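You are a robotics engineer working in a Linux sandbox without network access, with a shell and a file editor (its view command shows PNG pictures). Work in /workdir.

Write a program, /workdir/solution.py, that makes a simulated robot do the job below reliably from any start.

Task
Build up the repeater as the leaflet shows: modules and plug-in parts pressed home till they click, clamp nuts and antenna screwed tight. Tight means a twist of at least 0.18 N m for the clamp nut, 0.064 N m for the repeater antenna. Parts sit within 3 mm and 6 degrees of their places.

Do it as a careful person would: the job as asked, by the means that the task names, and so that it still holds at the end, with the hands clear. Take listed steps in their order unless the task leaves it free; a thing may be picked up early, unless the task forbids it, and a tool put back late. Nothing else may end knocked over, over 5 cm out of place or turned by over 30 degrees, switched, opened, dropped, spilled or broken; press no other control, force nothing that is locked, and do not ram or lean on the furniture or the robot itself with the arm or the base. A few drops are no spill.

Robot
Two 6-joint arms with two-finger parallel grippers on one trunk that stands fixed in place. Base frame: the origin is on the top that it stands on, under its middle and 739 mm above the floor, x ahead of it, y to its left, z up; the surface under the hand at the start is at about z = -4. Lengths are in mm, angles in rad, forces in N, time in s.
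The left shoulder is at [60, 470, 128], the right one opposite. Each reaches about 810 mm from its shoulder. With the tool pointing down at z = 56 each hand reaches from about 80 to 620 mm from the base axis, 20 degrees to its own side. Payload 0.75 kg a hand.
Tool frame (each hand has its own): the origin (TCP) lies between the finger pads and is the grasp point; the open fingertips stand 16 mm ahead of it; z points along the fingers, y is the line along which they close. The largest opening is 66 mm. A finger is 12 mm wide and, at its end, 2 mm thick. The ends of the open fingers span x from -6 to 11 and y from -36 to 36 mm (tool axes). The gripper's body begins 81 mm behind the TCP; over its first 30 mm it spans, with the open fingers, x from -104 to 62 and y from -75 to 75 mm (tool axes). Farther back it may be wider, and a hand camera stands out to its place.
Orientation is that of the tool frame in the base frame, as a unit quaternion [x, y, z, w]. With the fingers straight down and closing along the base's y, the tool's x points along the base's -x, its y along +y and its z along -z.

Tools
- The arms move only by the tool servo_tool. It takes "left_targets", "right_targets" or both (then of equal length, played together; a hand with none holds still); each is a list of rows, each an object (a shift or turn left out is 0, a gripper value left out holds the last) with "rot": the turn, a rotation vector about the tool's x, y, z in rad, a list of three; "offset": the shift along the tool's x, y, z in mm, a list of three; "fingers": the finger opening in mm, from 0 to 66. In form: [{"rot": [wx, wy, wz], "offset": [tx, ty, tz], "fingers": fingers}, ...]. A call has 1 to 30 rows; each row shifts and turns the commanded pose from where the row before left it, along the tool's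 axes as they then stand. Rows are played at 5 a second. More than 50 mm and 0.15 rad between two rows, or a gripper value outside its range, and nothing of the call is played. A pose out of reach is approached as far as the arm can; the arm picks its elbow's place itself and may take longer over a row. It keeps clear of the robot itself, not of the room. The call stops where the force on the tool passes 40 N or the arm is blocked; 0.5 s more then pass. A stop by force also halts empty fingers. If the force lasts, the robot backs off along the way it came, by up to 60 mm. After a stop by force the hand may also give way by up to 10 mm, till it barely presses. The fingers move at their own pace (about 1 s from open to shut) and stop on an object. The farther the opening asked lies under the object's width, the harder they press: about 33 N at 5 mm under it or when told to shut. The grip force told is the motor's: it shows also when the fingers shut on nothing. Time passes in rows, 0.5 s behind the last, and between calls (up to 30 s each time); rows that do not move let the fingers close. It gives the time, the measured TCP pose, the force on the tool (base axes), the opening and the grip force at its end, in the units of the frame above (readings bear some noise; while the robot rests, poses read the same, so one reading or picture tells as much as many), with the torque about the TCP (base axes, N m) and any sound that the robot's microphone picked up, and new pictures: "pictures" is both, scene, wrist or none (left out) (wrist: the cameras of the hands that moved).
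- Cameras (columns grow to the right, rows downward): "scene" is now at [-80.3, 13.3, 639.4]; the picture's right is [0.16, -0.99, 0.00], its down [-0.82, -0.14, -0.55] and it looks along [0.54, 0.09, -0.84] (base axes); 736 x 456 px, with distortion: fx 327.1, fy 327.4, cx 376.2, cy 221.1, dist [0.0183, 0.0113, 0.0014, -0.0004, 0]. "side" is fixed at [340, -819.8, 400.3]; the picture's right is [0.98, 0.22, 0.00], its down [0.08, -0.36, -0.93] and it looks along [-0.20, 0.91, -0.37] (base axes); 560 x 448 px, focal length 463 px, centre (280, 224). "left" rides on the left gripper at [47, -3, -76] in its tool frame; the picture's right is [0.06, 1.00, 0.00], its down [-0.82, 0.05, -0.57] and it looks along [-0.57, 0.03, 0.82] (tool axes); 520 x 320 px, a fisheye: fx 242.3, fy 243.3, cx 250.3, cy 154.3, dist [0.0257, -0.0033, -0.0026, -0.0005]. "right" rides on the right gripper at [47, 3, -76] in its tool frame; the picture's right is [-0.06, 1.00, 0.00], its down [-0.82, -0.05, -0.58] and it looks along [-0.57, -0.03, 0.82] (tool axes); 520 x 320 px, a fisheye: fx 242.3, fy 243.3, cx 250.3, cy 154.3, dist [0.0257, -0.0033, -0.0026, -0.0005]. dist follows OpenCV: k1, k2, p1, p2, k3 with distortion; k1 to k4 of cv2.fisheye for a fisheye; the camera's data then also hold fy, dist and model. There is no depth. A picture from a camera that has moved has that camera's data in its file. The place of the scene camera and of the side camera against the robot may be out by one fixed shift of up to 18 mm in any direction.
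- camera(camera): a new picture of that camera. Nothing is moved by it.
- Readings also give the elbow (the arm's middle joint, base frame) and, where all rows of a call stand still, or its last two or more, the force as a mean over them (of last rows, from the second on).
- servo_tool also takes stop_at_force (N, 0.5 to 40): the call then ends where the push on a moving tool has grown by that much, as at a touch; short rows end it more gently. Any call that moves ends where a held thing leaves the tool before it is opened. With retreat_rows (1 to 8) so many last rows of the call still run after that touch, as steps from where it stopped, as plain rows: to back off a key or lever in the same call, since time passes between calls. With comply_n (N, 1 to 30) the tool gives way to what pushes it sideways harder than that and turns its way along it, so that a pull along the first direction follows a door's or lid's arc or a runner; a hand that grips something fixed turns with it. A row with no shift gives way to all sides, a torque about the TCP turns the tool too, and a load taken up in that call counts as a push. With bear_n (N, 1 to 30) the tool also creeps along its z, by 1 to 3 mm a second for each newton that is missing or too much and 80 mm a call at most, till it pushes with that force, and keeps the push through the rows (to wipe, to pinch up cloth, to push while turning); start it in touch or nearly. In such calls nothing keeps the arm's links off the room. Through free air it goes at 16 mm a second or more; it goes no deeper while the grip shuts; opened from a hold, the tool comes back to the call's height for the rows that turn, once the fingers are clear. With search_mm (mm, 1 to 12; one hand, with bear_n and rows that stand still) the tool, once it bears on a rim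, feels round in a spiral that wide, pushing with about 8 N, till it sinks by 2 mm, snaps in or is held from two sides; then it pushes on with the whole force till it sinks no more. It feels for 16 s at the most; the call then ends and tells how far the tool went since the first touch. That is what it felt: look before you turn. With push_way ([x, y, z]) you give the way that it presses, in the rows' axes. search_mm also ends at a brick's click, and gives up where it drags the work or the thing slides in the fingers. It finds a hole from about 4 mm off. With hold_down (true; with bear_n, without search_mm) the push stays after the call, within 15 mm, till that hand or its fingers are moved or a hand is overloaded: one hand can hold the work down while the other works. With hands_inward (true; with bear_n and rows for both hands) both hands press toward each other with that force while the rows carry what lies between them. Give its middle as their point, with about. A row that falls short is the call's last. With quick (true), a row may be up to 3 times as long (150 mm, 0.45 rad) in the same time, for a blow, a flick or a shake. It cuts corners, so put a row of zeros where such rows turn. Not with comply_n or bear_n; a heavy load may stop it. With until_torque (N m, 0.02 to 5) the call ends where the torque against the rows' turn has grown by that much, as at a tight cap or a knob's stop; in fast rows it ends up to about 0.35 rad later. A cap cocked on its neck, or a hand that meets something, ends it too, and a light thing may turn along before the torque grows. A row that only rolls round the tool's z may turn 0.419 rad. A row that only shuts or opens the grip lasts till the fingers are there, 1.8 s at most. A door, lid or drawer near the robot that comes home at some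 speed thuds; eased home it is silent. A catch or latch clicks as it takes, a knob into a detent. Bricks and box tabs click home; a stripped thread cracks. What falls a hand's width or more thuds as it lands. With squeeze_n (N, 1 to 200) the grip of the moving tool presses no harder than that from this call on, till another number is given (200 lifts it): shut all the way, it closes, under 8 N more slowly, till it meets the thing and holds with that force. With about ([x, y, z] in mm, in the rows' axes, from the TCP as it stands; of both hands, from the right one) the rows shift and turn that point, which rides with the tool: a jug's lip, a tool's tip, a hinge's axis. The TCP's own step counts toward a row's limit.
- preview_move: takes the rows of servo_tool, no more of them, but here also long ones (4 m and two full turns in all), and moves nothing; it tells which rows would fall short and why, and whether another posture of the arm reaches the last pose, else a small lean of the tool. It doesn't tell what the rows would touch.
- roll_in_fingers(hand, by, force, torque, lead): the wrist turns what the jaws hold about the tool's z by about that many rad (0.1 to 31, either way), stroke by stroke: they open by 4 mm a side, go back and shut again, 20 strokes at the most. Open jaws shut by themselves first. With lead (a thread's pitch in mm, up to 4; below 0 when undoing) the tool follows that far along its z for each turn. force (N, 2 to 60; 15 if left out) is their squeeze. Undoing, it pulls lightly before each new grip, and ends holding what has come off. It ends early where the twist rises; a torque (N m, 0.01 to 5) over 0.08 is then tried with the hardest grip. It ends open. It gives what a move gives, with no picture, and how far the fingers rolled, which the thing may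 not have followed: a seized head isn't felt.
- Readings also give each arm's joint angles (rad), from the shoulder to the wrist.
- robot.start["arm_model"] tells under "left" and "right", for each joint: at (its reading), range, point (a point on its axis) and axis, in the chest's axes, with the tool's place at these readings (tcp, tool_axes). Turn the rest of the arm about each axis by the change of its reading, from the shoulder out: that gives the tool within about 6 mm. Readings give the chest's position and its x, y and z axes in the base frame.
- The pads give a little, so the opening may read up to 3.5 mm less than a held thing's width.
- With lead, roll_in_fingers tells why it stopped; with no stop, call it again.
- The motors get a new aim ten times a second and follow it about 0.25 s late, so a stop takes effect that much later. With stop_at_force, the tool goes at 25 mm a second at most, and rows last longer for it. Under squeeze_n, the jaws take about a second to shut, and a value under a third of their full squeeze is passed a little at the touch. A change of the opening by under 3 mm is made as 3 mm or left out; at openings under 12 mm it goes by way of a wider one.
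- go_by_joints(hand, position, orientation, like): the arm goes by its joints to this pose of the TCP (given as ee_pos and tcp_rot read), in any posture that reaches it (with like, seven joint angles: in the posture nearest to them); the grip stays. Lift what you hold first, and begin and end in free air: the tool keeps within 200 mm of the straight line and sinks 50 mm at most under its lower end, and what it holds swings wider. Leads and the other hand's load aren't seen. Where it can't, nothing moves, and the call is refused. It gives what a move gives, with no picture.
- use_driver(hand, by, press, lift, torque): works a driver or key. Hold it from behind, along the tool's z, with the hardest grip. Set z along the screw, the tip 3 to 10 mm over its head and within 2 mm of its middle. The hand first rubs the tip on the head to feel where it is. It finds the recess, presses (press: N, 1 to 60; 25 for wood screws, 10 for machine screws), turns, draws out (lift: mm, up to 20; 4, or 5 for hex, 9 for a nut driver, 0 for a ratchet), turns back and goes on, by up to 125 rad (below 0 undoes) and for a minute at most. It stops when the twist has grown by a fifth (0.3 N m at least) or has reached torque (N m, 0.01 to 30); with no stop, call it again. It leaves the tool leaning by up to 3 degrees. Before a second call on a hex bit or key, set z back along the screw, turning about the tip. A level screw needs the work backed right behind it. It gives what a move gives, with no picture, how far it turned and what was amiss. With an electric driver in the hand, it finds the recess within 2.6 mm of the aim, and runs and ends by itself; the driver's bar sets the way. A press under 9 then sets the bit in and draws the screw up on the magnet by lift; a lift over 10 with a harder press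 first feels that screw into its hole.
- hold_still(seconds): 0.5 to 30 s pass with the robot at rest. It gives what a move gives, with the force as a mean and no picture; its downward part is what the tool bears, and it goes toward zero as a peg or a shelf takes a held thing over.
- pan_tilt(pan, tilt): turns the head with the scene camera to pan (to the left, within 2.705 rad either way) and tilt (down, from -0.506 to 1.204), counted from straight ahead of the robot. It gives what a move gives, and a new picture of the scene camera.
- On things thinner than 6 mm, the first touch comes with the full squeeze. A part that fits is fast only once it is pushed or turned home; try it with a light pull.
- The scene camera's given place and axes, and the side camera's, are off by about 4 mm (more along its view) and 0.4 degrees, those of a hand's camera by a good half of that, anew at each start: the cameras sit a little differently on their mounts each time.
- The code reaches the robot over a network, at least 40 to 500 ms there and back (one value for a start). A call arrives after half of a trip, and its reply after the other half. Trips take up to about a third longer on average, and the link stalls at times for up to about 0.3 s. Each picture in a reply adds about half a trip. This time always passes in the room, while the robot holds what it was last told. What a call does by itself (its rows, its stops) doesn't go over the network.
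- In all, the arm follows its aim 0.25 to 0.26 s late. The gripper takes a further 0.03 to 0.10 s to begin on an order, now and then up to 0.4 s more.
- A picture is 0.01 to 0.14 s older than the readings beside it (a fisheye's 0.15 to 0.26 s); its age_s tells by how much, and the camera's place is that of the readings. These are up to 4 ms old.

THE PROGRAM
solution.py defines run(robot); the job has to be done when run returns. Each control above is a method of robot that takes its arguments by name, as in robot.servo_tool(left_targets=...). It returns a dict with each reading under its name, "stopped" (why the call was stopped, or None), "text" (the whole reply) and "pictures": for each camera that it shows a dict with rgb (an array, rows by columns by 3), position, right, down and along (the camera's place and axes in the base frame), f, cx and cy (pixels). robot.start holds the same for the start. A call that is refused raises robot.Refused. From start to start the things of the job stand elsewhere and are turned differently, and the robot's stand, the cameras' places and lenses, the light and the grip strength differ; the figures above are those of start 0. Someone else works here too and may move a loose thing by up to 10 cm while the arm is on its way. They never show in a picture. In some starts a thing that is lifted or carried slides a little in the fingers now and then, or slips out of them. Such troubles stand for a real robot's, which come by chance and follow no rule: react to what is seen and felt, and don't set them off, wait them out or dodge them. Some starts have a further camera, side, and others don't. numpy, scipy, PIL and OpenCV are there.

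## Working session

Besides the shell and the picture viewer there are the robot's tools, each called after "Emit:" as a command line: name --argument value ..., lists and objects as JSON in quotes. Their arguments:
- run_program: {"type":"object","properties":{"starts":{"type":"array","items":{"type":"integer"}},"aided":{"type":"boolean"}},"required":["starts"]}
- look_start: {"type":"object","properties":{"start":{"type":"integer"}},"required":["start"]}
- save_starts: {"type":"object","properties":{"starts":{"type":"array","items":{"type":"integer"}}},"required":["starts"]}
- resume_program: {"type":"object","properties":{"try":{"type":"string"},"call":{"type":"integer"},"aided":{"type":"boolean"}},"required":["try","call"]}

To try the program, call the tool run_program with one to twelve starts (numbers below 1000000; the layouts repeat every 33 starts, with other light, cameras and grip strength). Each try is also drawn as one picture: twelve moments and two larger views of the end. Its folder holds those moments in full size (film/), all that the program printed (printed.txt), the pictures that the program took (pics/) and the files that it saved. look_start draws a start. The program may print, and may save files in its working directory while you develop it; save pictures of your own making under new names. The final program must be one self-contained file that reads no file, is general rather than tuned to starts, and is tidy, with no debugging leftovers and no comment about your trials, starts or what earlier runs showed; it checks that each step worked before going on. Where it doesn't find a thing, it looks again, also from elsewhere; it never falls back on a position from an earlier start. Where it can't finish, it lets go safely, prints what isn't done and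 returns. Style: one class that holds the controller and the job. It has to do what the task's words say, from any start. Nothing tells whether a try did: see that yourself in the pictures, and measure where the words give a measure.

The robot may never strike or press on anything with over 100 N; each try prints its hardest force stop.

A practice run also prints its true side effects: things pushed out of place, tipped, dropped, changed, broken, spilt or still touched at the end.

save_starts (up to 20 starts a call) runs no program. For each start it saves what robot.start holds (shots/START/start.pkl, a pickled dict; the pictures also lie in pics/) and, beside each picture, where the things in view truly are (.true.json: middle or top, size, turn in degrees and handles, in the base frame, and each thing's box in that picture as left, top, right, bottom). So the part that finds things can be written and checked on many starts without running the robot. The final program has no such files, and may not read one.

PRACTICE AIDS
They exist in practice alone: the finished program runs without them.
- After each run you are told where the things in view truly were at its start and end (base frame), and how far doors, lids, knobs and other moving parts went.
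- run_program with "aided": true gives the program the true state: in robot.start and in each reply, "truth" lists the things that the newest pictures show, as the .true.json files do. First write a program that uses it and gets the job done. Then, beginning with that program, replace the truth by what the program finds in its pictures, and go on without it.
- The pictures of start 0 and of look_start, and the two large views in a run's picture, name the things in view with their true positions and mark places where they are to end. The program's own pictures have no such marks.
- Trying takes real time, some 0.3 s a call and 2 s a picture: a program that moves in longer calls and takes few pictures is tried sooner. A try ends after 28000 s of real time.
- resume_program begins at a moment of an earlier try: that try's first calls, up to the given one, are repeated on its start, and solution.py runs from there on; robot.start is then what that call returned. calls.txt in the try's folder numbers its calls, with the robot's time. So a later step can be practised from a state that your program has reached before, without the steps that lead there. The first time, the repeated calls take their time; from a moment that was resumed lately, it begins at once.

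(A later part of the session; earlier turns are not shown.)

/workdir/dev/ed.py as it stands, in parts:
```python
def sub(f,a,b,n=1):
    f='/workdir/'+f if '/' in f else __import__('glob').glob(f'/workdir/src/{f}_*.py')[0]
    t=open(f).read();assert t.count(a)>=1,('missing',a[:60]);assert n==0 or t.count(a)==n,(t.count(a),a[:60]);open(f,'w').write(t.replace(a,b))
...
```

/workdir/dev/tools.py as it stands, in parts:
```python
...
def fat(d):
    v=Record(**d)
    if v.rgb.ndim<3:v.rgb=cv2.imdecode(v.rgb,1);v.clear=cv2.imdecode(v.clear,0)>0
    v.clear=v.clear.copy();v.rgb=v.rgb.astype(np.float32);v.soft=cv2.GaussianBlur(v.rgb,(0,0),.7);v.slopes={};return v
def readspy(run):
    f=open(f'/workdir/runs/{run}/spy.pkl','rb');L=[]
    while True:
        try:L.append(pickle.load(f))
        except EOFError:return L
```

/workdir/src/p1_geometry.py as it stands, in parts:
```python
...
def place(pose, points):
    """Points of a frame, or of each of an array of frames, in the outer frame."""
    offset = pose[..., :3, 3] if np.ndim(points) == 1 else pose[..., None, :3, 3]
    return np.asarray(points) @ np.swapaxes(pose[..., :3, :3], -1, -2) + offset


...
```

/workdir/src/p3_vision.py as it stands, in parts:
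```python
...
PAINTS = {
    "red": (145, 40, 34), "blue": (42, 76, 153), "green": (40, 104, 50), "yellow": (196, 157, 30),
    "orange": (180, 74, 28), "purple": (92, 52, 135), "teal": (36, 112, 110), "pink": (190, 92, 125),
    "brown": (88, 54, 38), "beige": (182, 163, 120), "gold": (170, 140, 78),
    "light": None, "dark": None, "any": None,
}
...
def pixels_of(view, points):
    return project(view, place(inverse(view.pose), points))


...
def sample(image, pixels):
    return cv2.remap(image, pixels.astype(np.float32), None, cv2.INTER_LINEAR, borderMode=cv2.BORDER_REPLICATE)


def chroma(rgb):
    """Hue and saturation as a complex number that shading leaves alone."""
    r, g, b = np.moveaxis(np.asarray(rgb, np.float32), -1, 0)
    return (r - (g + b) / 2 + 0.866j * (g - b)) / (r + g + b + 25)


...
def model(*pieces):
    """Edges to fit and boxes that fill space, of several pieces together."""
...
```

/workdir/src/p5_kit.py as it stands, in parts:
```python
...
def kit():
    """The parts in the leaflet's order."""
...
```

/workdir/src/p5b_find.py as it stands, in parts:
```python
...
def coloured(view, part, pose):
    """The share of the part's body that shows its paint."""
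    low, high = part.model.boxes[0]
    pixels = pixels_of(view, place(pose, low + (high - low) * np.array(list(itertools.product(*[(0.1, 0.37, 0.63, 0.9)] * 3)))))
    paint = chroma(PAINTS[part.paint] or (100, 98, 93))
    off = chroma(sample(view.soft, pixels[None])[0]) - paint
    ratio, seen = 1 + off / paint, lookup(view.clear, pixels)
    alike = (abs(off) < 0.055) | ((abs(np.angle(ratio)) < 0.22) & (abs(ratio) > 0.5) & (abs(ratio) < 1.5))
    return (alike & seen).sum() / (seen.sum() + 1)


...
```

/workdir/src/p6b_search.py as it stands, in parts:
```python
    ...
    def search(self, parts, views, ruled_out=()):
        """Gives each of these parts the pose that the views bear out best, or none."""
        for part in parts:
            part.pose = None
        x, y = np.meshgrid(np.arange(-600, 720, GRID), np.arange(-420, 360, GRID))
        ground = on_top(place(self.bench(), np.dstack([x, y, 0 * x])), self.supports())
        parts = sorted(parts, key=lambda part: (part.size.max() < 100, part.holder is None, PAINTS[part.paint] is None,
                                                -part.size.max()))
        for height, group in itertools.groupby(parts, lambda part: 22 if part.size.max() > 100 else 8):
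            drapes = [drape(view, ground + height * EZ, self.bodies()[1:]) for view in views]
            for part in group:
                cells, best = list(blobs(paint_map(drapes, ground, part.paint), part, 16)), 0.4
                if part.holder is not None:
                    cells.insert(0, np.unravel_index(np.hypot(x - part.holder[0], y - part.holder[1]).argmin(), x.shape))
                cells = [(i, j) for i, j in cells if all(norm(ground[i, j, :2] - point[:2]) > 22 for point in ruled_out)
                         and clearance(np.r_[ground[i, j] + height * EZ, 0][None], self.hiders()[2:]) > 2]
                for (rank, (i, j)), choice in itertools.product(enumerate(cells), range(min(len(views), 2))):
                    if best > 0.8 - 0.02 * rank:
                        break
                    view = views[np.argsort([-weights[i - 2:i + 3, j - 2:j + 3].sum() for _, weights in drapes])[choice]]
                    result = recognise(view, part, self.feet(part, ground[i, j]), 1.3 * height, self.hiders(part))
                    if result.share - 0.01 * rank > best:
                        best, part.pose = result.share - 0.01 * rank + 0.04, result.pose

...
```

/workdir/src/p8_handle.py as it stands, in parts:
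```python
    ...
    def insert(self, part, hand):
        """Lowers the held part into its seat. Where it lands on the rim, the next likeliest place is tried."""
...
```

```bash
cd /workdir && cat src/p7_plan.py src/p8_handle.py src/p9_job.py; cat dev/x1.py
```

```text
    # ------------------------------------------------------------ planning

    def grasp_costs(self, part, poses, usable, gape):
        """By pose, hand and grasp: how awkward it is to hold the part there; infinite where it can't be."""
        grasps, bodies = part.grasps, self.bodies(part)
        costs = np.full((len(poses), len(HANDS), len(usable)), np.inf)
        pairs = np.argwhere(usable & (poses[:, 2, :3] @ grasps.poses[:, :3, 2].T < -0.3))
        for batch in np.array_split(pairs, len(pairs) // 1500 + 1):
            for side, hand in enumerate(HANDS):
                tools = poses[batch[:, 0]] @ grasps.poses[batch[:, 1]]
                joints = joints_for(hand, np.array([tools, tools @ shift(z=-STANDOFF), shift(z=part.lift) @ tools]))
                slack = np.where(abs(joints - joints[0]).max((0, 2)) < 0.7, joint_room(joints).min(0), -1)
                some = np.flatnonzero(slack > 0)
                _, fore, tool = arm_frames(hand, joints[:2, some])
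                room = clearance(np.concatenate([balls_at(tool, HAND_BALLS), balls_at(fore, FOREARM_BALLS)], 2), bodies).min(0)
                some, room = some[room > 3], room[room > 3]
                widths, gaps = grasps.widths[batch[some, 1]], np.zeros(len(some))
                for width in np.unique(widths):
                    balls = np.vstack([finger_balls(min(width + gape, OPEN))] + [
                        finger_balls(min(width + gape, OPEN))[::3] - (0, 0, back, 0) for back in (20, STANDOFF)])
                    gaps[widths == width] = clearance(balls_at(tools[some[widths == width]], balls), bodies, 4.0)
                cost = (0.06 * np.maximum(15 - room, 0) + 0.25 * (4 - gaps) + 4 * np.maximum(0.25 - slack[some], 0)
                        + 1.0 * (1 + tools[some, 2, 2]))
                costs[batch[some, 0], side, batch[some, 1]] = np.where(gaps > 0.3, cost, np.inf)
        return costs

    def stops_for(self, part):
        """Poses on the table, at places well apart, in which the part can be set down."""
        x, y = np.meshgrid(np.arange(-360, 481, 20), np.arange(-260, 141, 20))
        feet = place(self.bench(), np.c_[x.ravel(), y.ravel(), 0 * x.ravel()])
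        balls = np.c_[feet + 5 * EZ, np.full(len(feet), norm(part.size[[0, 2]]) / 2)]
        room = clearance(balls[:, None], self.bodies(part)[1:], 70.0)
        reach = np.array([abs(norm(feet - shoulder) - 440) for shoulder in SHOULDERS.values()])
        merit = np.where(room > 18, room - 0.2 * reach.min(0) - 0.05 * reach.max(0), -np.inf)
        spots = []
        while len(spots) < 14 and np.isfinite(merit.max()):
            spots.append(feet[merit.argmax()])
            merit[norm(feet - spots[-1]) < 75] = -np.inf
        stops = np.array([shift(*spot) @ turn("z", yaw * DEG) @ rest
                          for spot in spots for yaw in range(0, 360, 30) for rest in part.rests]).reshape(-1, 4, 4)
        return stops[clearance(balls_at(stops, part.balls), self.bodies(part)[1:]) > 15]

    def plan(self, part):
        """The first move of the easiest way to the part's seat: a hand, a grasp and where to set it down, if at all."""
        grasps = part.grasps
        starts, seats = part.pose @ part.twins, self.chassis() @ part.seat @ part.twins
        first = self.grasp_costs(part, starts, np.ones(len(grasps.costs), bool), PICK_GAPE)
        last = self.grasp_costs(part, shift(z=part.proud) @ seats, grasps.final, SEAT_GAPE)
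        take, seat = first.min(0) + grasps.costs, last.min(0) + grasps.views
        onward, stops = seat, None
        for breadth in (30, 150):
            if (take + onward).min() < 5 + REGRASP * (breadth > 30) * 2:
                break
            usable = np.zeros(len(grasps.costs), bool)
            for costs in (*take, *(seat + grasps.costs)):
                ranked = np.argsort(costs)[:np.isfinite(costs).sum()]
                usable[ranked[:breadth // 2]] = usable[ranked[::len(ranked) // breadth + 1]] = True
            usable[grasps.costs == 0] |= breadth > 30
            stops = self.stops_for(part)
            middle = self.grasp_costs(part, stops, usable, PICK_GAPE)
            for _ in range(3):
                via = middle + (middle + grasps.costs + onward).min((1, 2), keepdims=True) + REGRASP
                onward = np.minimum(seat, via.min(0, initial=np.inf))
        total = take + onward
        if not np.isfinite(total.min()):
            raise RuntimeError("no grasp leads to its place")
        side, grasp = np.unravel_index(total.argmin(), total.shape)
        part.pose = starts[first[:, side, grasp].argmin()]
        direct = onward[side, grasp] == seat[side, grasp]
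        return Record(hand=HANDS[side], index=grasp, grasp=grasps.poses[grasp], width=grasps.widths[grasp], cost=total.min(),
                      twin=part.twins[last[:, side, grasp].argmin()],
                      stop=None if direct else stops[via[:, side, grasp].argmin()])

    # ------------------------------------------------------------ handling

    def check_grip(self, hand):
        """Finds in the last picture how the held part sits in the fingers."""
        part, tool = self.held, self.tool(hand)
        view = make_view(self.reading["pictures"][hand])
        view.pose, view.lenient = tool @ nudged(self.mounts[hand], self.state[MOUNTS[hand]]), True
        result = find_grip(view, part, tool, self.grip, self.grip_share)
        if result.share < 0.4 or self.opening(hand) < 3:
            raise RuntimeError("it is not seen in the fingers")
        part.pose, self.grip, self.grip_share = result.pose, inverse(tool) @ result.pose, result.share

    def pick(self, part, move):
        hand = move.hand
        self.travel(hand, joints_for(hand, part.pose @ move.grasp @ shift(z=-STANDOFF)), fingers=OPEN, pictures="wrist")
        view = self.last_view(hand)
        result = refit(view, part, part.pose, RESTING * 1.5, self.hiders(part))
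        if result.share < 0.5:
            raise RuntimeError("it is not where it was")
        part.pose = result.pose
        goal = part.pose @ move.grasp
        self.glide(hand, goal @ shift(z=-STANDOFF + 8), 3, fingers=min(move.width + PICK_GAPE, OPEN))
        self.trim(hand)
        self.glide(hand, goal, 6)
        self.fingers(hand, 0)
        if abs(self.opening(hand) - move.width + 1) > 4:
            raise RuntimeError("the fingers did not close on it")
        self.held, self.grip, self.grip_share = part, inverse(self.tool(hand)) @ part.pose, 0.72
        self.grip[1, 3] -= place(self.grip, move.grasp[:3, 3])[1]
        self.glide(hand, shift(z=part.lift) @ goal, 8, 2, pictures="wrist")
        self.check_grip(hand)

    def let_go(self, hand, gape):
        """Opens the fingers by the gape and draws them back."""
        self.relax(hand, 1.0)
        part, self.held = self.held, None
        part.pose = self.tool(hand) @ self.grip
        self.fingers(hand, min(self.opening(hand) + gape + 1, OPEN))

    def put(self, part, hand, pose):
        self.travel(hand, joints_for(hand, shift(z=25) @ pose @ inverse(self.grip)), pictures="wrist")
        self.check_grip(hand)
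        goal = pose @ inverse(self.grip)
        self.glide(hand, shift(z=7) @ goal, 6)
        self.trim(hand)
        self.glide(hand, shift(z=-1.5) @ goal, 3)
        self.let_go(hand, PICK_GAPE)
        part.pose = pose
        self.glide(hand, goal @ shift(z=-STANDOFF), 8)

    def find_seat(self, part, hand):
        """The held part's seat, as the last picture shows it from where the hand is reckoned to be."""
        view = self.last_view(hand)
        self.register(view)
        seat = self.camera_of(view, self.state) @ inverse(view.pose) @ self.chassis() @ part.seat
        self.check_grip(hand)
        hosts = [host for host in self.parts[:4] if host.seated and part.kind in PLUGS
                 and abs(host.seat[0, 3] - part.seat[0, 3]) < 30]
        if hosts:
            spread = [0.8, 0.8, 0.4, 0.003, 0.003, 0.006]
            found = [refit(view, host, seat @ inverse(part.seat) @ host.seat, spread, self.hiders(host)).pose
                     @ inverse(host.seat) @ part.seat for host in hosts]
            seat = nudged(seat, np.mean([difference(pose, seat) for pose in found], 0))
        return seat

    def miss(self, hand, seat):
        """Where the held part is, from its seat."""
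        return step_of(inverse(seat) @ self.tool(hand) @ self.grip)

    def hover(self, part, hand):
        """Brings the held part over its seat, and gives that."""
        seat = self.chassis() @ part.seat
        self.travel(hand, joints_for(hand, shift(z=part.lift) @ seat @ inverse(self.grip)), pictures="wrist")
        seat = self.find_seat(part, hand)
        self.glide(hand, shift(z=part.depth + 9) @ seat @ inverse(self.grip), 8, 2, pictures="wrist")
        self.trim(hand)
        return self.find_seat(part, hand)

    def insert(self, part, hand):
        """Lowers the held part into its seat. Where it lands on the rim, the next likeliest place is tried."""
        seat, rim = self.hover(part, hand), part.depth
        offsets = np.stack(np.mgrid[-7:7.1:0.25, -7:7.1:0.25], -1)
        chances = (3 + norm(offsets) ** 2 / 2 + 1.2 * (offsets @ self.grip[1, :2]) ** 2) ** -2
        for _ in range(14):
            aim = offsets.reshape(-1, 2)[ndimage.gaussian_filter(chances, 3).argmax()]
            self.glide(hand, seat @ shift(*aim, rim + 3.5) @ inverse(self.grip), 2)
            self.glide(hand, seat @ shift(*aim, rim - 3) @ inverse(self.grip), 1.2)
            self.glide(hand, seat @ shift(*aim, rim - 6) @ inverse(self.grip), 1, 2,
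                       push=7 if part.kind in PLUGS else 1, pictures="wrist")
            seat = self.find_seat(part, hand)
            miss = self.miss(hand, seat)
            height = miss[2] + abs(miss[[4, 3]]) @ part.size[:2] / 2
            if self.clicked or (height < rim - 3.3 and norm(miss[:2]) < 5):
                break
            rim = np.clip(height, rim, part.depth + 4)
            chances *= 1 - 0.85 * np.exp(-(norm(offsets - miss[:2]) / 1.1) ** 4)
            chances *= 1 - 0.3 * np.exp(-norm(offsets - aim) ** 2)
            self.relax(hand)
            self.glide(hand, shift(z=8) @ self.tool(hand), 3)
        else:
            raise RuntimeError("it does not go in")
        if part.kind not in PLUGS:
            self.glide(hand, seat @ shift(*miss[:2], part.proud) @ inverse(self.grip), 1.5, 2,
                       push=6 if part.kind == "module" else 2)
        self.let_go(hand, SEAT_GAPE + 1)
        self.glide(hand, self.tool(hand) @ shift(z=-STANDOFF), 6, 2, pictures="wrist")
        view = self.last_view(hand)
        view.lenient = True
        self.register(view)
        result = refit(view, part, part.pose, np.array([1.5, 1.5, 3, 0.03, 0.03, 0.02]), self.hiders(part))
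        part.pose = result.pose
        if not self.clicked and not (result.share > 0.45 and self.in_seat(part)):
            raise RuntimeError("it does not stand in its seat")

    def in_seat(self, part):
        """Whether the part stands in its seat, if not yet home."""
        miss = step_of(inverse(self.chassis() @ part.seat) @ min(part.pose @ part.twins, key=lambda pose: norm(
            pose[:3, 0] - self.chassis()[:3, 0])))
        return norm(miss[:2]) < 4.5 and -5 < miss[2] + abs(miss[[4, 3]]) @ part.size[:2] / 2 < max(part.depth - 6, 8) and norm(miss[3:]) < 0.2

    def press(self, part):
        """Presses a part with the shut fingertips, harder and harder, till it clicks."""
        hand, pose = self.plan_press(part)
        self.travel(hand, joints_for(hand, shift(z=30) @ pose), fingers=0)
        self.glide(hand, shift(z=part.proud + 1) @ pose, 3)
        for push in range(5, 48, 6):
            height = (self.tool(hand) - pose)[2, 3]
            if self.clicked or height < -5 or norm(self.reading[f"{hand}_contact_force"]) > 32:
                break
            self.glide(hand, shift(z=max(height - 2, 0)) @ pose, 2, 3, push=push)
        self.glide(hand, shift(z=30) @ pose, 8)
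        if not self.clicked:
            raise RuntimeError("it does not click")

    def screw(self, part, hand):
        seat = self.hover(part, hand)
        self.glide(hand, seat @ shift(z=part.depth + 3.5) @ inverse(self.grip), 2)
        self.trim(hand)
        self.try_screw(part, hand, seat)

    def plan_press(self, part):
        """A hand and a tool pose that put the shut fingertips on the middle of the seated part's top."""
        yaw, lean = (a.ravel() * DEG for a in np.meshgrid(range(0, 360, 15), range(-36, 37, 6)))
        top = self.chassis() @ part.seat @ shift(z=min(part.top, 60))
        poses = top @ shift(z=4.85 * abs(np.sin(lean))) @ turn("z", yaw) @ turn("y", np.pi + lean) @ shift(*-FINGER_TIP)
        bodies = self.bodies(part) + [(part.model, shift(z=-3) @ self.chassis() @ part.seat)]
        costs = []
        for hand in HANDS:
            joints = joints_for(hand, np.array([poses, shift(z=30) @ poses]))
            slack, room = joint_room(joints).min(0), self.room_at(hand, joints[0], 0, bodies)
            cost = (3 * abs(lean) + 6 * np.maximum(0.3 - slack, 0) + np.maximum(2.5 - room, 0) + 0.6 * (hand != self.busy)
                    + 0.1 * abs(joints[0] - self.joints(hand)).sum(1))
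            costs.append(np.where((slack > 0) & (room > 0), cost, np.inf))
        if not np.isfinite(np.min(costs)):
            raise RuntimeError("no hand can press it")
        side, best = np.unravel_index(np.argmin(costs), (len(HANDS), len(poses)))
        return HANDS[side], poses[best]

    # ------------------------------------------------------------ the whole job

    def back_off(self):
        """After a mishap: frees the busy hand, and sets down what it holds."""
        hand, part = self.busy, self.held
        if hand is None:
            return
        self.relax(hand)
        if part and self.opening(hand) < 3:
            part.pose, self.held = self.tool(hand) @ self.grip, None
            part.pose[:3, 3] += on_top(place(part.pose, part.middle[None]), self.supports())[0] + 10 * EZ - place(part.pose, part.middle)
        if not self.held:
            if self.room_at(hand, self.joints(hand), self.opening(hand), self.bodies()) < 10:
                self.fingers(hand, min(self.opening(hand) + 5, OPEN))
                self.glide(hand, self.tool(hand) @ shift(z=-STANDOFF), 6)
            return
        if self.room_at(hand, self.joints(hand), self.opening(hand), self.bodies()) < 10:
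            self.glide(hand, shift(z=part.lift - 10) @ self.tool(hand), 6)
        stops = self.stops_for(part)
        joints = joints_for(hand, np.array([stops, shift(z=40) @ stops]) @ inverse(self.grip))
        self.held = None
        merit = (np.minimum(self.room_at(hand, joints[0], self.opening(hand), self.bodies(part)), 3)
                 + 20 * np.minimum(joint_room(joints).min(0), 0.25) - 0.01 * rows_for(joints[0] - self.joints(hand)))
        self.held = part
        self.put(part, hand, stops[merit.argmax()])

    def fit_part(self, part):
        """One attempt to take a part from wherever it is to its seat and to make it fast."""
        self.locate(part)
        if not self.in_seat(part):
            for _ in range(5):
                move = self.plan(part)
                self.pick(part, move)
                if move.stop is None:
                    break
                self.put(part, move.hand, move.stop)
            else:
                raise RuntimeError("no grasp leads to its place")
            self.grip = self.grip @ inverse(move.twin)
            if part.kind in TORQUES:
                return self.screw(part, move.hand)
            self.insert(part, move.hand)
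        if part.kind != "bar" and not self.clicked:
            self.press(part)

    def install(self, part):
        """Fits a part, trying again after mishaps; gives the last trouble if it is not done."""
        self.clicked, trouble = False, None
        for _ in range(ATTEMPTS):
            try:
                if trouble:
                    self.back_off()
                if not self.clicked:
                    self.fit_part(part)
                part.pose, part.seated = self.chassis() @ part.seat, True
                return None
            except (RuntimeError, self.robot.Refused) as error:
                trouble = str(error)
                self.mishap(part, trouble)
        return trouble

    def mishap(self, part, trouble):
        print(f"{part.name}: {trouble}")
def try_screw(j,p,h,seat):
    snapshot(j);say('SCREW snap');j.miss(h,seat)
    j.glide(h,seat@shift(z=p.depth-4)@inverse(j.grip),1.2,2,push=3,pictures='wrist');seat=j.find_seat(p,h);j.miss(h,seat)
    j.held=None
    for k in range(6):
        j.command('roll_in_fingers',hand=h,by=12.56,force=15,torque=1.5*TORQUES[p.kind],lead=1.5);j.miss(h,seat);say(j.opening(h),j.reading[h+'_wrist_torque'],j.joints(h));t=j.reading['text']
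        r=j.reading;j.command('camera',camera=h);j.reading=dict(r,pictures=j.reading['pictures']);v=j.last_view(h);v.lenient=True
        p.pose=refit(v,p,p.pose,np.array([.5,.5,3,.01,.01,.001])).pose;say('height',step_of(inverse(seat)@p.pose)[:3])
        if 'twist' in t.split('rolled')[-1] and 'no stop' not in t:break
    j.take_aim(h);j.glide(h,j.tool(h)@shift(z=-STANDOFF),6,2,pictures='wrist');v=j.last_view(h);v.lenient=True;j.register(v)
    p.pose=refit(v,p,p.pose,np.array([.5,.5,3,.01,.01,.001])).pose;say('height',step_of(inverse(j.chassis()@p.seat)@p.pose)[:3])
RepeaterJob.try_screw=try_screw
def run(robot):
    robot=Rec(robot);j=SPY.job=RepeaterJob(robot)
    j.find_mounts();j.search(j.parts,j.survey())
    for p in j.parts:
        if j.install(p):
            print('GAVE UP',p.name);j.back_off()
            if p.kind=='module':break
    j.park()
```

```bash
cd /workdir && cat dev/spy.py dev/tools.py dev/ed.py dev/lg.sh dev/ov.py dev/build.py dev/harness.py dev/t10.py
```

```text
# ---- dev instrumentation
exec(open('/workdir/dev/tools.py').read())
SPY=Record(job=None,n=0,f=None,ctx='')
def say(*a): SPY.job.robot.say(*[np.round(x,1) if isinstance(x,np.ndarray) and x.size>2 else x for x in a])
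def keep(tag,**k):
    if SPY.f is None:SPY.f=open('spy.pkl','wb');os.makedirs('ov',exist_ok=True)
    j=SPY.job;pickle.dump((tag,j.robot.n,dict(k,parts=[(p.pose,p.seated) for p in j.parts],state=j.state)),SPY.f);SPY.f.flush()
def overlay(tag,sights):
    os.makedirs('ov',exist_ok=True);cv2.imwrite(f'ov/{SPY.job.robot.n:04d}_{tag.replace(" ","_")}.jpg',draw(sights,2,text=f'#{SPY.job.robot.n} {tag}'),[1,80])
def B(p,T=None): return place(inverse(SPY.job.bench()),place(p.pose if T is None else T,p.middle)).round()
def _wrap():
    global refit,recognise,fit,find_grip
    r0,c0,f0,h0=refit,recognise,fit,find_grip
    D=lambda part,a,b:step_of(inverse(a@shift(*part.middle))@b@shift(*part.middle))*U
    def fit(*a,**k):
        r=f0(*a,**k);SPY.fit=r;return r
    def refit(view,part,pose,spread,hiders=(),tries=2):
        r=r0(view,part,pose,spread,hiders,tries);who=sys._getframe(1).f_code.co_name
        if who not in('<genexpr>','recognise','find_grip','check_neighbours','find_seat'):
            say(f' {who} {r.share:.2f}/{r.sought.sum():.0f}',D(part,pose,r.pose))
            overlay(who,[sight_of(view,part.model,r.pose,hiders=hiders)]);keep(who,view=slim(view),name=part.name,pose=pose,out=r.pose,spread=spread)
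        elif who=='find_seat':say(f' host {r.share:.2f}/{r.sought.sum():.0f}',D(part,pose,r.pose))
        elif who=='check_neighbours' and r.share<.55 and r.sought[0]>20:say(f' neighbour {part.name} {r.share:.2f}/{r.sought.sum():.0f}')
        return r
    def find_grip(view,part,tool,grip,expected):
        r=h0(view,part,tool,grip,expected);d=D(part,tool@grip,r.pose);say(f' grip {r.share:.2f}/{r.sought.sum():.0f}',d,'SLID'*bool(abs(d).max()>3))
        overlay('grip',[sight_of(view,part.model,r.pose)]);keep('grip',view=slim(view),name=part.name,tool=tool,grip=grip,expected=expected,out=r.pose);return r
    def recognise(view,part,feet,reach,hiders=(),guesses=()):
        r=c0(view,part,feet,reach,hiders,guesses)
        if sys._getframe(1).f_code.co_name=='inspect':
            say(f' inspect {part.name} {view.hand} {r.share:.2f}',r.sure,B(part,r.pose),r.pose[2,:3]);overlay('rec',[sight_of(view,part.model,r.pose,hiders=hiders)])
            keep('rec',view=slim(view),name=part.name,feet=feet,reach=reach,out=r.pose,guesses=guesses)
        else:SPY.tried.setdefault(part.name,[]).append(r)
        return r
    J=RepeaterJob;g0=J.register
    def register(s,view,*a,**k):
        p=view.pose;ok=g0(s,view,*a,**k);r=SPY.fit
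        say(' register',ok if r.sought.sum()>70 else 'True-few',r.shares.round(2).tolist(),r.sought.round().tolist(),difference(view.pose,p)*U,s.state[28:]*[1,1,57.3]);return ok
    J.register=register
    s0=J.search
    def search(s,parts,views,*a):
        SPY.tried={};t=time.process_time();keep('search',views=[slim(v) for v in views],name=[p.name for p in parts],a=a);s0(s,parts,views,*a)
        for p in parts:say(' found' if len(parts)>1 else 'SEARCH',p.name,None if p.pose is None else B(p),' '.join(f'{r.share:.2f}'+'*'*(r.pose is p.pose) for r in SPY.tried.get(p.name,[])))
    J.search=search
    p0=J.plan
    def plan(s,part,*a,**k):
        snapshot(s);m=p0(s,part,*a,**k);tl=lambda T:np.degrees(np.arccos(-T[2,2]))*np.sign(T[2,0]+1e-6);end=s.chassis()@part.seat@m.twin if m.stop is None else m.stop
        say(f'PLAN {part.name} {m.hand} w{m.width:.0f} c{m.cost:.1f} g{part.grasps.costs[m.index]:.1f} {tl(part.pose@m.grasp):.0f}>{tl(end@m.grasp):.0f}','seat' if m.stop is None else B(part,m.stop));return m
    J.plan=plan
    f1=J.fingers
    def fingers(s,hand,w,**k):
        T=s.tool(hand);f1(s,hand,w,**k);say(f' fingers {w:.0f} ->',s.opening(hand),'off',difference(T,tool_at(hand,s.goals[hand]))[:3],'moved',difference(s.tool(hand),T)[:3])
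    J.fingers=fingers
    m0=J.miss
    def miss(s,hand,seat):
        m=m0(s,hand,seat);say('miss',m*U,F(s,hand));return m
    J.miss=miss
    l0=J.glide
    def glide(s,hand,pose,*a,**k):
        l0(s,hand,pose,*a,**k);f=sys._getframe(1)
        if f.f_code.co_name=='press' and 'push' in k:say(' press',hand,k['push'],difference(s.tool(hand),f.f_locals['pose'])[:3],F(s,hand))
    J.glide=glide
    i0=J.install
    def install(s,part):
        snapshot(s);say('BEGIN',part.name);r=i0(s,part);say('DONE' if r is None else 'GAVE UP',part.name);return r
    J.install=install
    def mishap(s,part,t):say('MISHAP',t);print(f'#{s.robot.n}',part.name,t[-95:-48] if 'stopped' in t else t[:50])
    J.mishap=mishap
_wrap()
def true_of(j,p):
    w=p.name.split()
    return [(t['centre'],t['yaw'],t['tilt'],t['foot_top_z']) for t in j.robot.truth or [] if w[-1] in t['name'] and (w[0] in t['name'] or w[-1]=='fuse')]
def F(j,h): return np.array(j.reading.get(h+'_mean force') or j.reading[h+'_contact_force'])
def snapshot(j):
    d={k:v for k,v in vars(j).items() if k not in('robot','reading','parts','held','views')};d['parts']=[{k:v for k,v in vars(p).items() if k in('pose','seated')} for p in j.parts]
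    d['held']=[p is j.held for p in j.parts];os.makedirs('snap',exist_ok=True);pickle.dump(d,open(f'snap/{j.robot.n}.pkl','wb'))
def restore(j,path):
    d=pickle.load(open('/workdir/runs/'+path,'rb'))
    for p,q,h in zip(j.parts,d.pop('parts'),d.pop('held')):
        vars(p).update(q)
        if h:j.held=p
    vars(j).update(d)
# dev helpers; needs the names of the solution in the same namespace
import pickle,json,time,sys,os,traceback
sys.path.insert(0,'/workdir/dev')
from mont import mont
np.set_printoptions(precision=2,suppress=True,linewidth=200)
U=np.array([1,1,1,57.3,57.3,57.3])
def loadpic(path):
    d=json.load(open(path.replace('.png','.json'))); d['rgb']=cv2.imread(path)[...,::-1].copy(); return d
def draw(sights,sc=2,crop=None,gamma=.75,text=None):
    v=sights[0].view;im=(255*(np.clip(v.rgb[...,::-1],0,255)/255)**gamma).astype(np.uint8)
    im=cv2.resize(im,None,fx=sc,fy=sc,interpolation=cv2.INTER_CUBIC);allp=[]
    for s in sights:
        l=outline(s)
        if not len(l.pixels):continue
        g,c=find_edges(v,l,np.full(len(l.pixels),2.5));allp.append(l.pixels)
        for p,gg,cc in zip(l.pixels,g,c):
            q=((p+.5)*sc-.5)*4
            cv2.circle(im,(int(q[0]),int(q[1])),4,(0,255,0) if cc>.5 and abs(gg)<1.2 else (0,255,255) if cc>.5 else (0,0,255),-1,cv2.LINE_AA,2)
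    if crop:
        c=(allp[0].mean(0)*sc).astype(int) if allp else np.array(im.shape[1::-1])//2
        w,h=(crop,crop) if np.isscalar(crop) else crop
        x=int(np.clip(c[0]-w//2,0,max(im.shape[1]-w,0)));y=int(np.clip(c[1]-h//2,0,max(im.shape[0]-h,0)));im=im[y:y+h,x:x+w].copy()
    if text: cv2.putText(im,text,(4,14),0,.45,(0,0,0),3);cv2.putText(im,text,(4,14),0,.45,(255,255,255),1)
    return im
def truth(s):
    return json.load(open(f'/workdir/shots/{s}/pics/000_scene.true.json'))['things']
class Rec:
    """logs every call and reply (pictures as png bytes)"""
    def __init__(s,robot):
        s.r=robot;s.start=robot.start;s.Refused=robot.Refused;s.f=open('log.pkl','wb');s.n=0;s.last=robot.start;s.put('start',{},robot.start)
        s.out=open('dbg.txt','w');s.truth=robot.start.get('truth')
    def say(s,*a):
        print(f"#{s.n} {s.last['time_s']:.0f}",*a,file=s.out,flush=True)
    def put(s,name,kw,r):
        r=dict(r);r['pictures']={c:dict(p,rgb=cv2.imencode('.png',np.asarray(p['rgb'],np.uint8))[1]) for c,p in (r.get('pictures') or {}).items()}
        pickle.dump((name,kw,r),s.f);s.f.flush()
    def __getattr__(s,name):
        def f(**kw):
            try:r=getattr(s.r,name)(**kw)
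            except s.r.Refused as e:
                s.say('REFUSED',name,e);s.put(name,kw,{'refused':str(e)});raise
            s.n+=1;s.last=r;s.put(name,kw,r)
            if r.get('pictures'):s.truth=r.get('truth')
            ex=[l for l in r['text'].split('\n') if l.strip() and not l.startswith(('time_s','left_','right_','chest','head pan','left joints allow','right joints allow','stops so far'))]
            if ex or r['stopped']:s.say(f"   {name}:",str(r['stopped'])[:60],'|',' / '.join(ex)[:500])
            return r
        return f
def readlog(run):
    f=open(f'/workdir/runs/{run}/log.pkl','rb');L=[]
    while True:
        try:n,kw,r=pickle.load(f)
        except EOFError:return L
        L.append((n,kw,r))
def pic(r,c):
    return dict(r['pictures'][c],rgb=cv2.imdecode(r['pictures'][c]['rgb'],1))
def slim(v):
    return dict(vars(v),rgb=cv2.imencode('.png',np.clip(v.rgb+.5,0,255).astype(np.uint8))[1],clear=cv2.imencode('.png',v.clear.astype(np.uint8))[1],soft=None,slopes={})
def fat(d):
    v=Record(**d)
    if v.rgb.ndim<3:v.rgb=cv2.imdecode(v.rgb,1);v.clear=cv2.imdecode(v.clear,0)>0
    v.clear=v.clear.copy();v.rgb=v.rgb.astype(np.float32);v.soft=cv2.GaussianBlur(v.rgb,(0,0),.7);v.slopes={};return v
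def readspy(run):
    f=open(f'/workdir/runs/{run}/spy.pkl','rb');L=[]
    while True:
        try:L.append(pickle.load(f))
        except EOFError:return L
def sub(f,a,b,n=1):
    f='/workdir/'+f if '/' in f else __import__('glob').glob(f'/workdir/src/{f}_*.py')[0]
    t=open(f).read();assert t.count(a)>=1,('missing',a[:60]);assert n==0 or t.count(a)==n,(t.count(a),a[:60]);open(f,'w').write(t.replace(a,b))
def swap(f,name,new):
    """replace def name (function or method) by new text"""
    import re
    f='/workdir/'+f if '/' in f else __import__('glob').glob(f'/workdir/src/{f}_*.py')[0]
    L=open(f).read().split('\n');i=[k for k,l in enumerate(L) if re.match(rf'(    )?def {name}\(',l)];assert len(i)==1,(name,i);i=i[0]
    ind=len(L[i])-len(L[i].lstrip());k=i+1
    while k<len(L) and (not L[k].strip() or len(L[k])-len(L[k].lstrip())>ind):k+=1
    while not L[k-1].strip():k-=1
    new=new.strip('\n').split('\n') if new.strip() else []
    if not new:
        while k<len(L)-1 and not L[k].strip():k+=1
    open(f,'w').write('\n'.join(L[:i]+new+L[k:]))
#!/bin/bash
# lg.sh RUN FROM TO [exclude-regex]
awk -F'[# ]' -v a=$2 -v b=$3 '$2>=a && $2<=b' /workdir/runs/$1/dbg.txt | grep -v -E "${4:-SNAP|register True}" | sed 's/  */ /g;s/\[ /[/g;s/ \]/]/g' | cut -c1-${W:-140}
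# ov.py cols scale RUN:prefix[,prefix..] ... -> v/a.png
import sys,glob,cv2;sys.path.insert(0,'/workdir/dev')
from mont import mont
fs=[]
for a in sys.argv[3:]:
    r,ps=a.split(':')
    for p in ps.split(','):
        n,_,t=p.partition('_');fs+=sorted(glob.glob(f'/workdir/runs/{r}/ov/{int(n):04d}_{t}*'))
mont(fs,int(sys.argv[1]),float(sys.argv[2]),'/workdir/v/a.png',cv2.INTER_AREA);print(len(fs))
# build.py [tail.py]: writes solution.py = src/* (+ a dev tail)
import glob,sys
def text(): return ''.join(open(f).read() for f in sorted(glob.glob('/workdir/src/p*.py')))
if __name__=='__main__':
    t=text()
    for f in sys.argv[1:]: t+='\n\n'+open(f).read()
    compile(t,'solution.py','exec');open('/workdir/solution.py','w').write(t);print(len(t.split('\n')),'lines')
import os,sys
os.environ.setdefault('OPENBLAS_NUM_THREADS','1');sys.path.insert(0,'/workdir/dev')
import build
_f=f'/tmp/built_{os.getpid()%7}.py';open(_f,'w').write(build.text())
exec(compile(build.text(),_f,'exec'))
exec(compile(open('/workdir/dev/tools.py').read(),'/workdir/dev/tools.py','exec'))
from harness import *
ST=pickle.load(open('/workdir/dev/states.pkl','rb'));ims=[]
NM={'orange link plug':'orange link','teal channel crystal':'teal crystal','blade fuse':'rear fuse'}
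c0=recognise;LOG=[]
def recognise(v,p,*a,**k):
    r=c0(v,p,*a,**k);LOG.append((p,r,v));return r
import harness;harness.recognise=recognise
for s in map(int,sys.argv[1:]):
    st,db,mo,V,tr=pickle.load(open(f'/workdir/runs/007_start{s}/views.pkl','rb'));st=ST[s].copy();st[26]+=2
    j=RepeaterJob(Record(start=None));j.state,j.mounts,j.doubt=st,mo,db;views=[]
    for tag,d in [e for e in V if e[0] in('scene','survey')]:
        v=fat(d);v.lenient=False;v.pose=j.camera_of(v,st);j.register(v);views.append(v)
    t0=time.time();LOG.clear();P=[p for p in j.parts if p.kind not in('antenna',)];j.parts[-1].pose=j.bench()@shift(390,89.5,6);j.search(P,views);print('start',s,time.time()-t0)
    for p in P:
        w=p.name.split();T=[t for t in tr if w[-1] in t['name'] and (w[0] in t['name'] or w[-1]=='fuse')]
        R=[r for q,r,v in LOG if q is p];d=lambda r:min([norm(place(r.pose,p.middle)[:2]-t['centre'][:2]) for t in T] or [-1])
        if len(R)>1 or p.pose is None or d(R[0])>14 or not T:print(' ',p.name,' '.join(f'{r.share:.2f}@{d(r):.0f}'+'*'*(r.pose is p.pose) for r in R))
        for q,r,v in LOG:
            if r.pose is p.pose and (r.share<.7 or not T or d(r)>14):ims.append(draw([sight_of(v,p.model,r.pose)],3,240,text=f'{s} {p.name} {r.share:.2f}'))
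mont(ims[:28],7,1,'/workdir/v/a.png')
```

```bash
cd /workdir && cat > dev/t12.py <<'E'
from harness import *
# colours on parts in recorded 'rec' views
import glob
for run in sys.argv[1:]:
    P={p.name:p for p in kit()}
    for tag,n,k in readspy(run):
        if tag!='rec':continue
        p=P[k['name']];v=fat(k['view']);pose=k['out']
        low,high=p.model.boxes[0]
        px=pixels_of(v,place(pose,low+(high-low)*np.array(list(itertools.product(*[(0.1,0.37,0.63,0.9)]*3)))))
        c=sample(v.soft,px[None])[0];paint=chroma(PAINTS[p.paint] or (100,98,93));r=chroma(c)/paint
        print(run,n,p.name,np.median(c,0).round(),'ratio',np.percentile(abs(r),[10,50,90]),'ang',np.percentile(np.angle(r),[10,50,90]),'col %.2f'%coloured(v,p,pose))
E
python dev/t12.py 012_start0 012_start2 012_start8 012_start9 | grep -v module | cut -c5-150
```

```text
start2 92 clamp bar [220. 207. 198.] ratio [0.31 1.76 2.78] ang [-0.38 -0.28  0.01] col 0.98
start2 113 orange link [229. 108.  50.] ratio [0.65 0.88 0.98] ang [0.01 0.03 0.04] col 0.91
start2 151 white link [204. 194. 178.] ratio [1.88 2.01 2.1 ] ang [-0.17 -0.12 -0.07] col 0.98
start2 192 black link [94. 92. 87.] ratio [0.76 1.19 1.78] ang [-0.19 -0.09  0.01] col 0.98
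start8 87 clamp bar [204. 196. 177.] ratio [0.08 1.88 2.33] ang [-0.1 -0.   0.2] col 0.98
start8 107 orange link [173.  79.  30.] ratio [0.59 0.93 0.98] ang [0.02 0.04 0.06] col 0.89
start8 137 white link [233. 228. 213.] ratio [1.07 1.31 1.64] ang [-0.03  0.02  0.08] col 0.98
start8 177 black link [60. 60. 55.] ratio [1.11 1.52 1.96] ang [0.06 0.17 0.3 ] col 0.98
start8 219 rear fuse [187. 171. 125.] ratio [0.88 0.94 1.34] ang [0.04 0.06 0.1 ] col 0.98
start8 221 front fuse [219. 198. 142.] ratio [0.99 1.03 1.06] ang [0.02 0.04 0.07] col 0.98
start8 229 teal crystal [ 63. 135. 125.] ratio [0.17 0.72 0.88] ang [-0.52 -0.12 -0.08] col 0.68
start8 236 purple crystal [113.  76. 149.] ratio [0.15 0.77 0.85] ang [-0.01  0.01  0.75] col 0.68
start8 273 brown crystal [115.  86.  67.] ratio [0.18 0.67 0.81] ang [0.07 0.09 0.26] col 0.68
start8 314 pink crystal [218. 127. 146.] ratio [0.39 0.84 0.95] ang [0.08 0.11 0.51] col 0.74
start8 358 squelch knob [53. 52. 46.] ratio [1.03 1.9  3.11] ang [0.02 0.19 0.71] col 0.98
start9 158 clamp bar [177. 168. 143.] ratio [0.57 2.39 3.39] ang [-0.02  0.01  0.11] col 0.98
start9 166 orange link [171.  83.  43.] ratio [0.37 0.82 1.  ] ang [-0.    0.01  0.04] col 0.82
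start9 197 white link [216. 205. 185.] ratio [2.12 2.18 2.83] ang [-0.09 -0.07  0.01] col 0.98
start9 225 black link [52. 51. 45.] ratio [1.35 1.75 2.38] ang [0.03 0.11 0.22] col 0.98
start9 252 rear fuse [187. 169. 116.] ratio [1.08 1.14 1.18] ang [0.05 0.05 0.06] col 0.98
start9 295 front fuse [173. 155. 106.] ratio [1.12 1.15 1.18] ang [0.04 0.04 0.06] col 0.98
start9 340 teal crystal [ 81. 155. 144.] ratio [0.08 0.64 0.74] ang [-1.97 -0.11 -0.1 ] col 0.66
```

```bash
cd /workdir && python - <<'E'
import sys;sys.path.insert(0,'dev')
from ed import *
sub('p5b','(abs(np.angle(ratio)) < 0.22) & (abs(ratio) > 0.5)','(abs(np.angle(ratio)) < 0.25) & (abs(ratio) > 0.3)')
sub('p6b','if best > 0.8 - 0.02 * rank:','if best > 0.86 - 0.02 * rank:')
E
python dev/build.py dev/spy.py dev/x1.py
```

```text
1717 lines
```

Emit:
run_program --starts '[2,0]' --aided true

```text
start 2: the program crashed; ended at 876 s after 277 calls; force stops 0; side effects: none; picture: runs/013_start2/film.png
truly, at the start (base frame, mm): clamp bar middle [138.0, 65.0, 14.0], turned -69.0 degrees; power module middle [460.0, 347.0, 13.0], turned 83.0 degrees; receiver module middle [277.0, 296.0, 13.0], turned 93.0 degrees; control module middle [430.0, 463.0, 13.0], turned -112.0 degrees; transmitter module middle [90.0, 288.0, 13.0], turned -71.0 degrees; orange link plug middle [58.0, -295.0, 3.0], turned -95.0 degrees; white link plug middle [564.0, -263.0, 3.0], turned -170.0 degrees; black link plug middle [299.0, -399.0, 3.0], turned 11.0 degrees; purple channel crystal middle [392.0, -54.0, 3.0], turned -9.0 degrees; teal channel crystal middle [110.0, -98.0, 3.0], turned -150.0 degrees; pink channel crystal middle [471.0, -353.0, 3.0], turned 29.0 degrees; brown channel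 crystal middle [26.0, -169.0, 3.0], turned -37.0 degrees; blade fuse middle [112.0, -249.0, 2.0], turned -135.0 degrees; blade fuse middle [454.0, -263.0, 2.0], turned -178.0 degrees; plan key middle [222.0, -339.0, 28.0], turned -89.0 degrees; squelch knob middle [478.0, -198.0, 6.0], turned -59.0 degrees
truly, at the end (base frame, mm): clamp bar middle [330.0, 54.0, 74.0], turned -89.0 degrees; power module middle [284.0, 131.0, 39.0], turned -89.0 degrees; receiver module middle [285.0, 79.0, 39.0], turned -89.0 degrees; control module middle [286.0, 27.0, 44.0], turned -89.0 degrees; transmitter module middle [286.0, -25.0, 39.0], turned -89.0 degrees; orange link plug middle [58.0, -295.0, 3.0], turned -95.0 degrees; white link plug middle [564.0, -263.0, 3.0], turned -170.0 degrees; black link plug middle [299.0, -399.0, 3.0], turned 11.0 degrees; purple channel crystal middle [392.0, -54.0, 3.0], turned -9.0 degrees; teal channel crystal middle [110.0, -98.0, 3.0], turned -150.0 degrees; pink channel crystal middle [471.0, -353.0, 3.0], turned 29.0 degrees; brown channel crystal middle [26.0, -169.0, 3.0], turned -37.0 degrees; blade fuse middle [112.0, -249.0, 2.0], turned -135.0 degrees; blade fuse middle [454.0, -263.0, 2.0], turned -178.0 degrees; plan key middle [222.0, -339.0, 28.0], turned -89.0 degrees; squelch knob middle [478.0, -198.0, 6.0], turned -59.0 degrees
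#51 power module it does not stand in its seat
Traceback (most recent call last):
  File "solution.py", line 1713, in run
    if j.install(p):
       ~~~~~~~~~^^^
  File "solution.py", line 1677, in install
    snapshot(s);say('BEGIN',part.name);r=i0(s,part);say('DONE' if r is None else 'GAVE UP',part.name);return r
                                         ~~^^^^^^^^
  File "solution.py", line 1601, in install
    self.fit_part(part)
    ~~~~~~~~~~~~~^^^^^^
  File "solution.py", line 1588, in fit_part
    return self.screw(part, move.hand)
           ~~~~~~~~~~^^^^^^^^^^^^^^^^^
  File "solution.py", line 1528, in screw
    self.try_screw(part, hand, seat)
    ~~~~~~~~~~~~~~^^^^^^^^^^^^^^^^^^
  File "solution.py", line 1703, in try_screw
    r=j.reading;j.command('camera',camera=h);j.reading=dict(r,pictures=j.reading['pictures']);v=j.last_view(h);v.lenient=True
                ~~~~~~~~~^^^^^^^^^^^^^^^^^^^
  File "solution.py", line 1012, in command
    self.reading = getattr(self.robot, control)(**arguments)
                   ~~~~~~~~~~~~~~~~~~~~~~~~~~~~^^^^^^^^^^^^^
  File "<string>", line 45, in f
  File "<string>", line 33, in say
KeyError: 'time_s'

start 0: the program crashed; ended at 714 s after 216 calls; force stops 0; side effects: none; picture: runs/013_start0/film.png
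truly, at the start (base frame, mm): clamp bar middle [161.0, 145.0, 13.0], turned -85.0 degrees; power module middle [397.0, 431.0, 12.0], turned -105.0 degrees; receiver module middle [53.0, 224.0, 12.0], turned -87.0 degrees; control module middle [349.0, 658.0, 12.0], turned -66.0 degrees; transmitter module middle [250.0, 441.0, 12.0], turned 163.0 degrees; orange link plug middle [68.0, -215.0, 2.0], turned -21.0 degrees; white link plug middle [44.0, 114.0, 2.0], turned 87.0 degrees; black link plug middle [518.0, -197.0, 2.0], turned -178.0 degrees; purple channel crystal middle [196.0, -341.0, 1.0], turned 0.0 degrees; teal channel crystal middle [156.0, -282.0, 1.0], turned 41.0 degrees; pink channel crystal middle [445.0, -99.0, 1.0], turned 82.0 degrees; brown channel crystal middle [174.0, -83.0, 1.0], turned 15.0 degrees; blade fuse middle [404.0, 89.0, 0.0], turned 170.0 degrees; blade fuse middle [280.0, -305.0, 0.0], turned -114.0 degrees; plan key middle [222.0, -251.0, 27.0], turned -89.0 degrees; squelch knob middle [161.0, -22.0, 5.0], turned -41.0 degrees
truly, at the end (base frame, mm): clamp bar middle [332.0, 142.0, 73.0], turned -89.0 degrees; power module middle [286.0, 218.0, 38.0], turned -89.0 degrees; receiver module middle [287.0, 166.0, 38.0], turned -89.0 degrees; control module middle [288.0, 114.0, 43.0], turned -89.0 degrees; transmitter module middle [288.0, 62.0, 38.0], turned -89.0 degrees; orange link plug middle [68.0, -215.0, 2.0], turned -21.0 degrees; white link plug middle [44.0, 114.0, 2.0], turned 87.0 degrees; black link plug middle [518.0, -197.0, 2.0], turned -178.0 degrees; purple channel crystal middle [196.0, -341.0, 1.0], turned 0.0 degrees; teal channel crystal middle [156.0, -282.0, 1.0], turned 41.0 degrees; pink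 channel crystal middle [445.0, -99.0, 1.0], turned 82.0 degrees; brown channel crystal middle [174.0, -83.0, 1.0], turned 15.0 degrees; blade fuse middle [404.0, 89.0, 0.0], turned 170.0 degrees; blade fuse middle [280.0, -305.0, 0.0], turned -114.0 degrees; plan key middle [222.0, -251.0, 27.0], turned -89.0 degrees; squelch knob middle [161.0, -22.0, 5.0], turned -41.0 degrees
Traceback (most recent call last):
  File "solution.py", line 1713, in run
    if j.install(p):
       ~~~~~~~~~^^^
  File "solution.py", line 1677, in install
    snapshot(s);say('BEGIN',part.name);r=i0(s,part);say('DONE' if r is None else 'GAVE UP',part.name);return r
                                         ~~^^^^^^^^
  File "solution.py", line 1601, in install
    self.fit_part(part)
    ~~~~~~~~~~~~~^^^^^^
  File "solution.py", line 1588, in fit_part
    return self.screw(part, move.hand)
           ~~~~~~~~~~^^^^^^^^^^^^^^^^^
  File "solution.py", line 1528, in screw
    self.try_screw(part, hand, seat)
    ~~~~~~~~~~~~~~^^^^^^^^^^^^^^^^^^
  File "solution.py", line 1703, in try_screw
    r=j.reading;j.command('camera',camera=h);j.reading=dict(r,pictures=j.reading['pictures']);v=j.last_view(h);v.lenient=True
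                ~~~~~~~~~^^^^^^^^^^^^^^^^^^^
  File "solution.py", line 1012, in command
    self.reading = getattr(self.robot, control)(**arguments)
                   ~~~~~~~~~~~~~~~~~~~~~~~~~~~~^^^^^^^^^^^^^
  File "<string>", line 45, in f
  File "<string>", line 33, in say
KeyError: 'time_s'
```

```bash
cd /workdir; W=150 dev/lg.sh 013_start0 0 75
```

```text
#19 79 found power module [-289. 114. 16.] 0.99*
#19 79 found receiver module [-88. -233. 16.] 0.84*
#19 79 found control module [-516. 68. 16.] 0.97*
#19 79 found transmitter module [-300. -33. 16.] 0.95*
#19 79 found clamp bar [-7. -126. 17.] 0.97*
#19 79 found left clamp nut [195. -191. 7.] 0.46 0.42 0.94*
#19 79 found right clamp nut [-90. -19. 18.] 0.46* 0.42 0.28 0.37 0.31 0.35 0.13 0.40 0.07 0.16 0.16 0.14 0.14 0.15 0.19 0.16 0.29 0.11 0.10 0.03 0.29
#19 79 found orange link [353. -225. 6.] 0.83*
#19 79 found white link [23. -238. 5.] 0.84*
#19 79 found black link [339. 226. 6.] 0.88*
#19 79 found rear fuse [53. 116. 4.] 0.88*
#19 79 found front fuse [445. -13. 4.] 0.91*
#19 79 found teal crystal [421. -136. 6.] 0.86*
#19 79 found purple crystal [480. -98. 6.] 0.72* 0.03
#19 79 found brown crystal [222. -115. 5.] 0.70* 0.59 0.04 0.08 0.19 0.15 0.10 0.12 0.53 0.44 0.07 0.00 0.23 0.29
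#19 79 found pink crystal [240. 155. 5.] 0.71* 0.59 0.06 0.15 0.11 0.14
#19 79 found squelch knob [162. -127. 9.] 0.88*
#19 79 found plan key [390. -71. 31.] 0.89*
#19 79 found antenna [389. 89. 48.] 0.77 0.83*
#19 79 BEGIN power module
#20 88 inspect power module left 0.96 False [-289. 113. 16.] [1. 0. 0.]
#22 97 inspect power module left 0.92 True [-289. 114. 15.] [1. 0. -0.]
#22 97 PLAN power module left w60 c6.2 g0.0 20>-70 [-320. 140. 60.]
#23 104 pick 0.96/104 [0.2 0.4 -1.5 0.3 -0.1 0.3]
#26 110 fingers 0 -> 59.6 off [-2.1 0.8 -0.8] moved [0.5 -0. -0.]
#27 113 grip 0.95/105 [0.2 0.2 -0.3 0. -0.2 -0.2] 
#29 126 grip 0.91/105 [0. 0. -0.1 0.1 -0.1 -0.2] 
#33 132 fingers 66 -> 66.0 off [0. -0.1 0.1] moved [-0.1 -0.1 0.2]
#34 134 PLAN power module left w32 c0.6 g0.0 -40>50 seat
#36 146 pick 0.78/121 [1.7 1.3 -0.8 0.7 0.5 0.2]
#39 152 fingers 0 -> 31.8 off [-0. -0.4 1.1] moved [0.4 0.5 -0.3]
#40 155 grip 0.70/135 [-0.1 -0.6 0.1 0. -0.2 0.2] 
#42 164 grip 0.70/135 [0.2 -0. 0.1 -0.5 0.1 -0.3] 
#43 166 grip 0.70/135 [0.1 -0.1 0.1 0.1 -0. -0.] 
#46 172 grip 0.71/135 [0.1 0. -0. 0.2 0. -0.] 
#46 172 miss [-0.8 -0. 21.7 0.1 0.2 -0.1] [-1. -1.2 1.4]
#49 178 fingers 37 -> 36.8 off [0. 0. 0.1] moved [0. 0. 0.]
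#50 181 insert 0.78/122 [-0.3 0.1 -0. 0. -0.6 -0.2]
#53 190 press left 5 [0.4 0.3 10.9] [1.5 -2.5 4.6]
#54 191 press left 11 [0.6 0.1 9.5] [-1. 1.2 8.6]
#55 193 press left 17 [-0.1 -0.2 4.7] [1.1 -2.6 13.9]
#56 195 servo_tool: None | heard: snap
#56 195 press left 23 [-0.3 -0.7 -0.1] [1.7 -2.9 20.3]
#57 197 DONE power module
#57 197 BEGIN receiver module
#58 202 inspect receiver module left 0.99 False [-88. -233. 16.] [-1. 0. -0.]
#59 208 inspect receiver module left 0.80 True [-88. -233. 16.] [1. 0. -0.]
#59 208 PLAN receiver module left w60 c5.2 g0.0 -40>50 [-320. 140. 60.]
#60 213 pick 0.92/116 [-0. 0.3 -0.7 -0.5 -0.3 0.]
#63 219 fingers 0 -> 59.6 off [1.3 -0.1 0.1] moved [-0.9 -0.1 -0.2]
#64 222 grip 0.80/93 [-0.3 -0.2 -0.4 -0.3 -0. 0.] 
#66 236 grip 0.87/94 [-0.1 -0.5 0. 0.5 -0.4 0.2] 
#70 242 fingers 66 -> 66.0 off [0. 0. 0.] moved [0. 0. 0.]
#71 244 PLAN receiver module left w32 c0.6 g0.0 50>-40 seat
#73 254 pick 0.91/116 [-0.2 -0.4 -1. 0.2 1. -0.]
```

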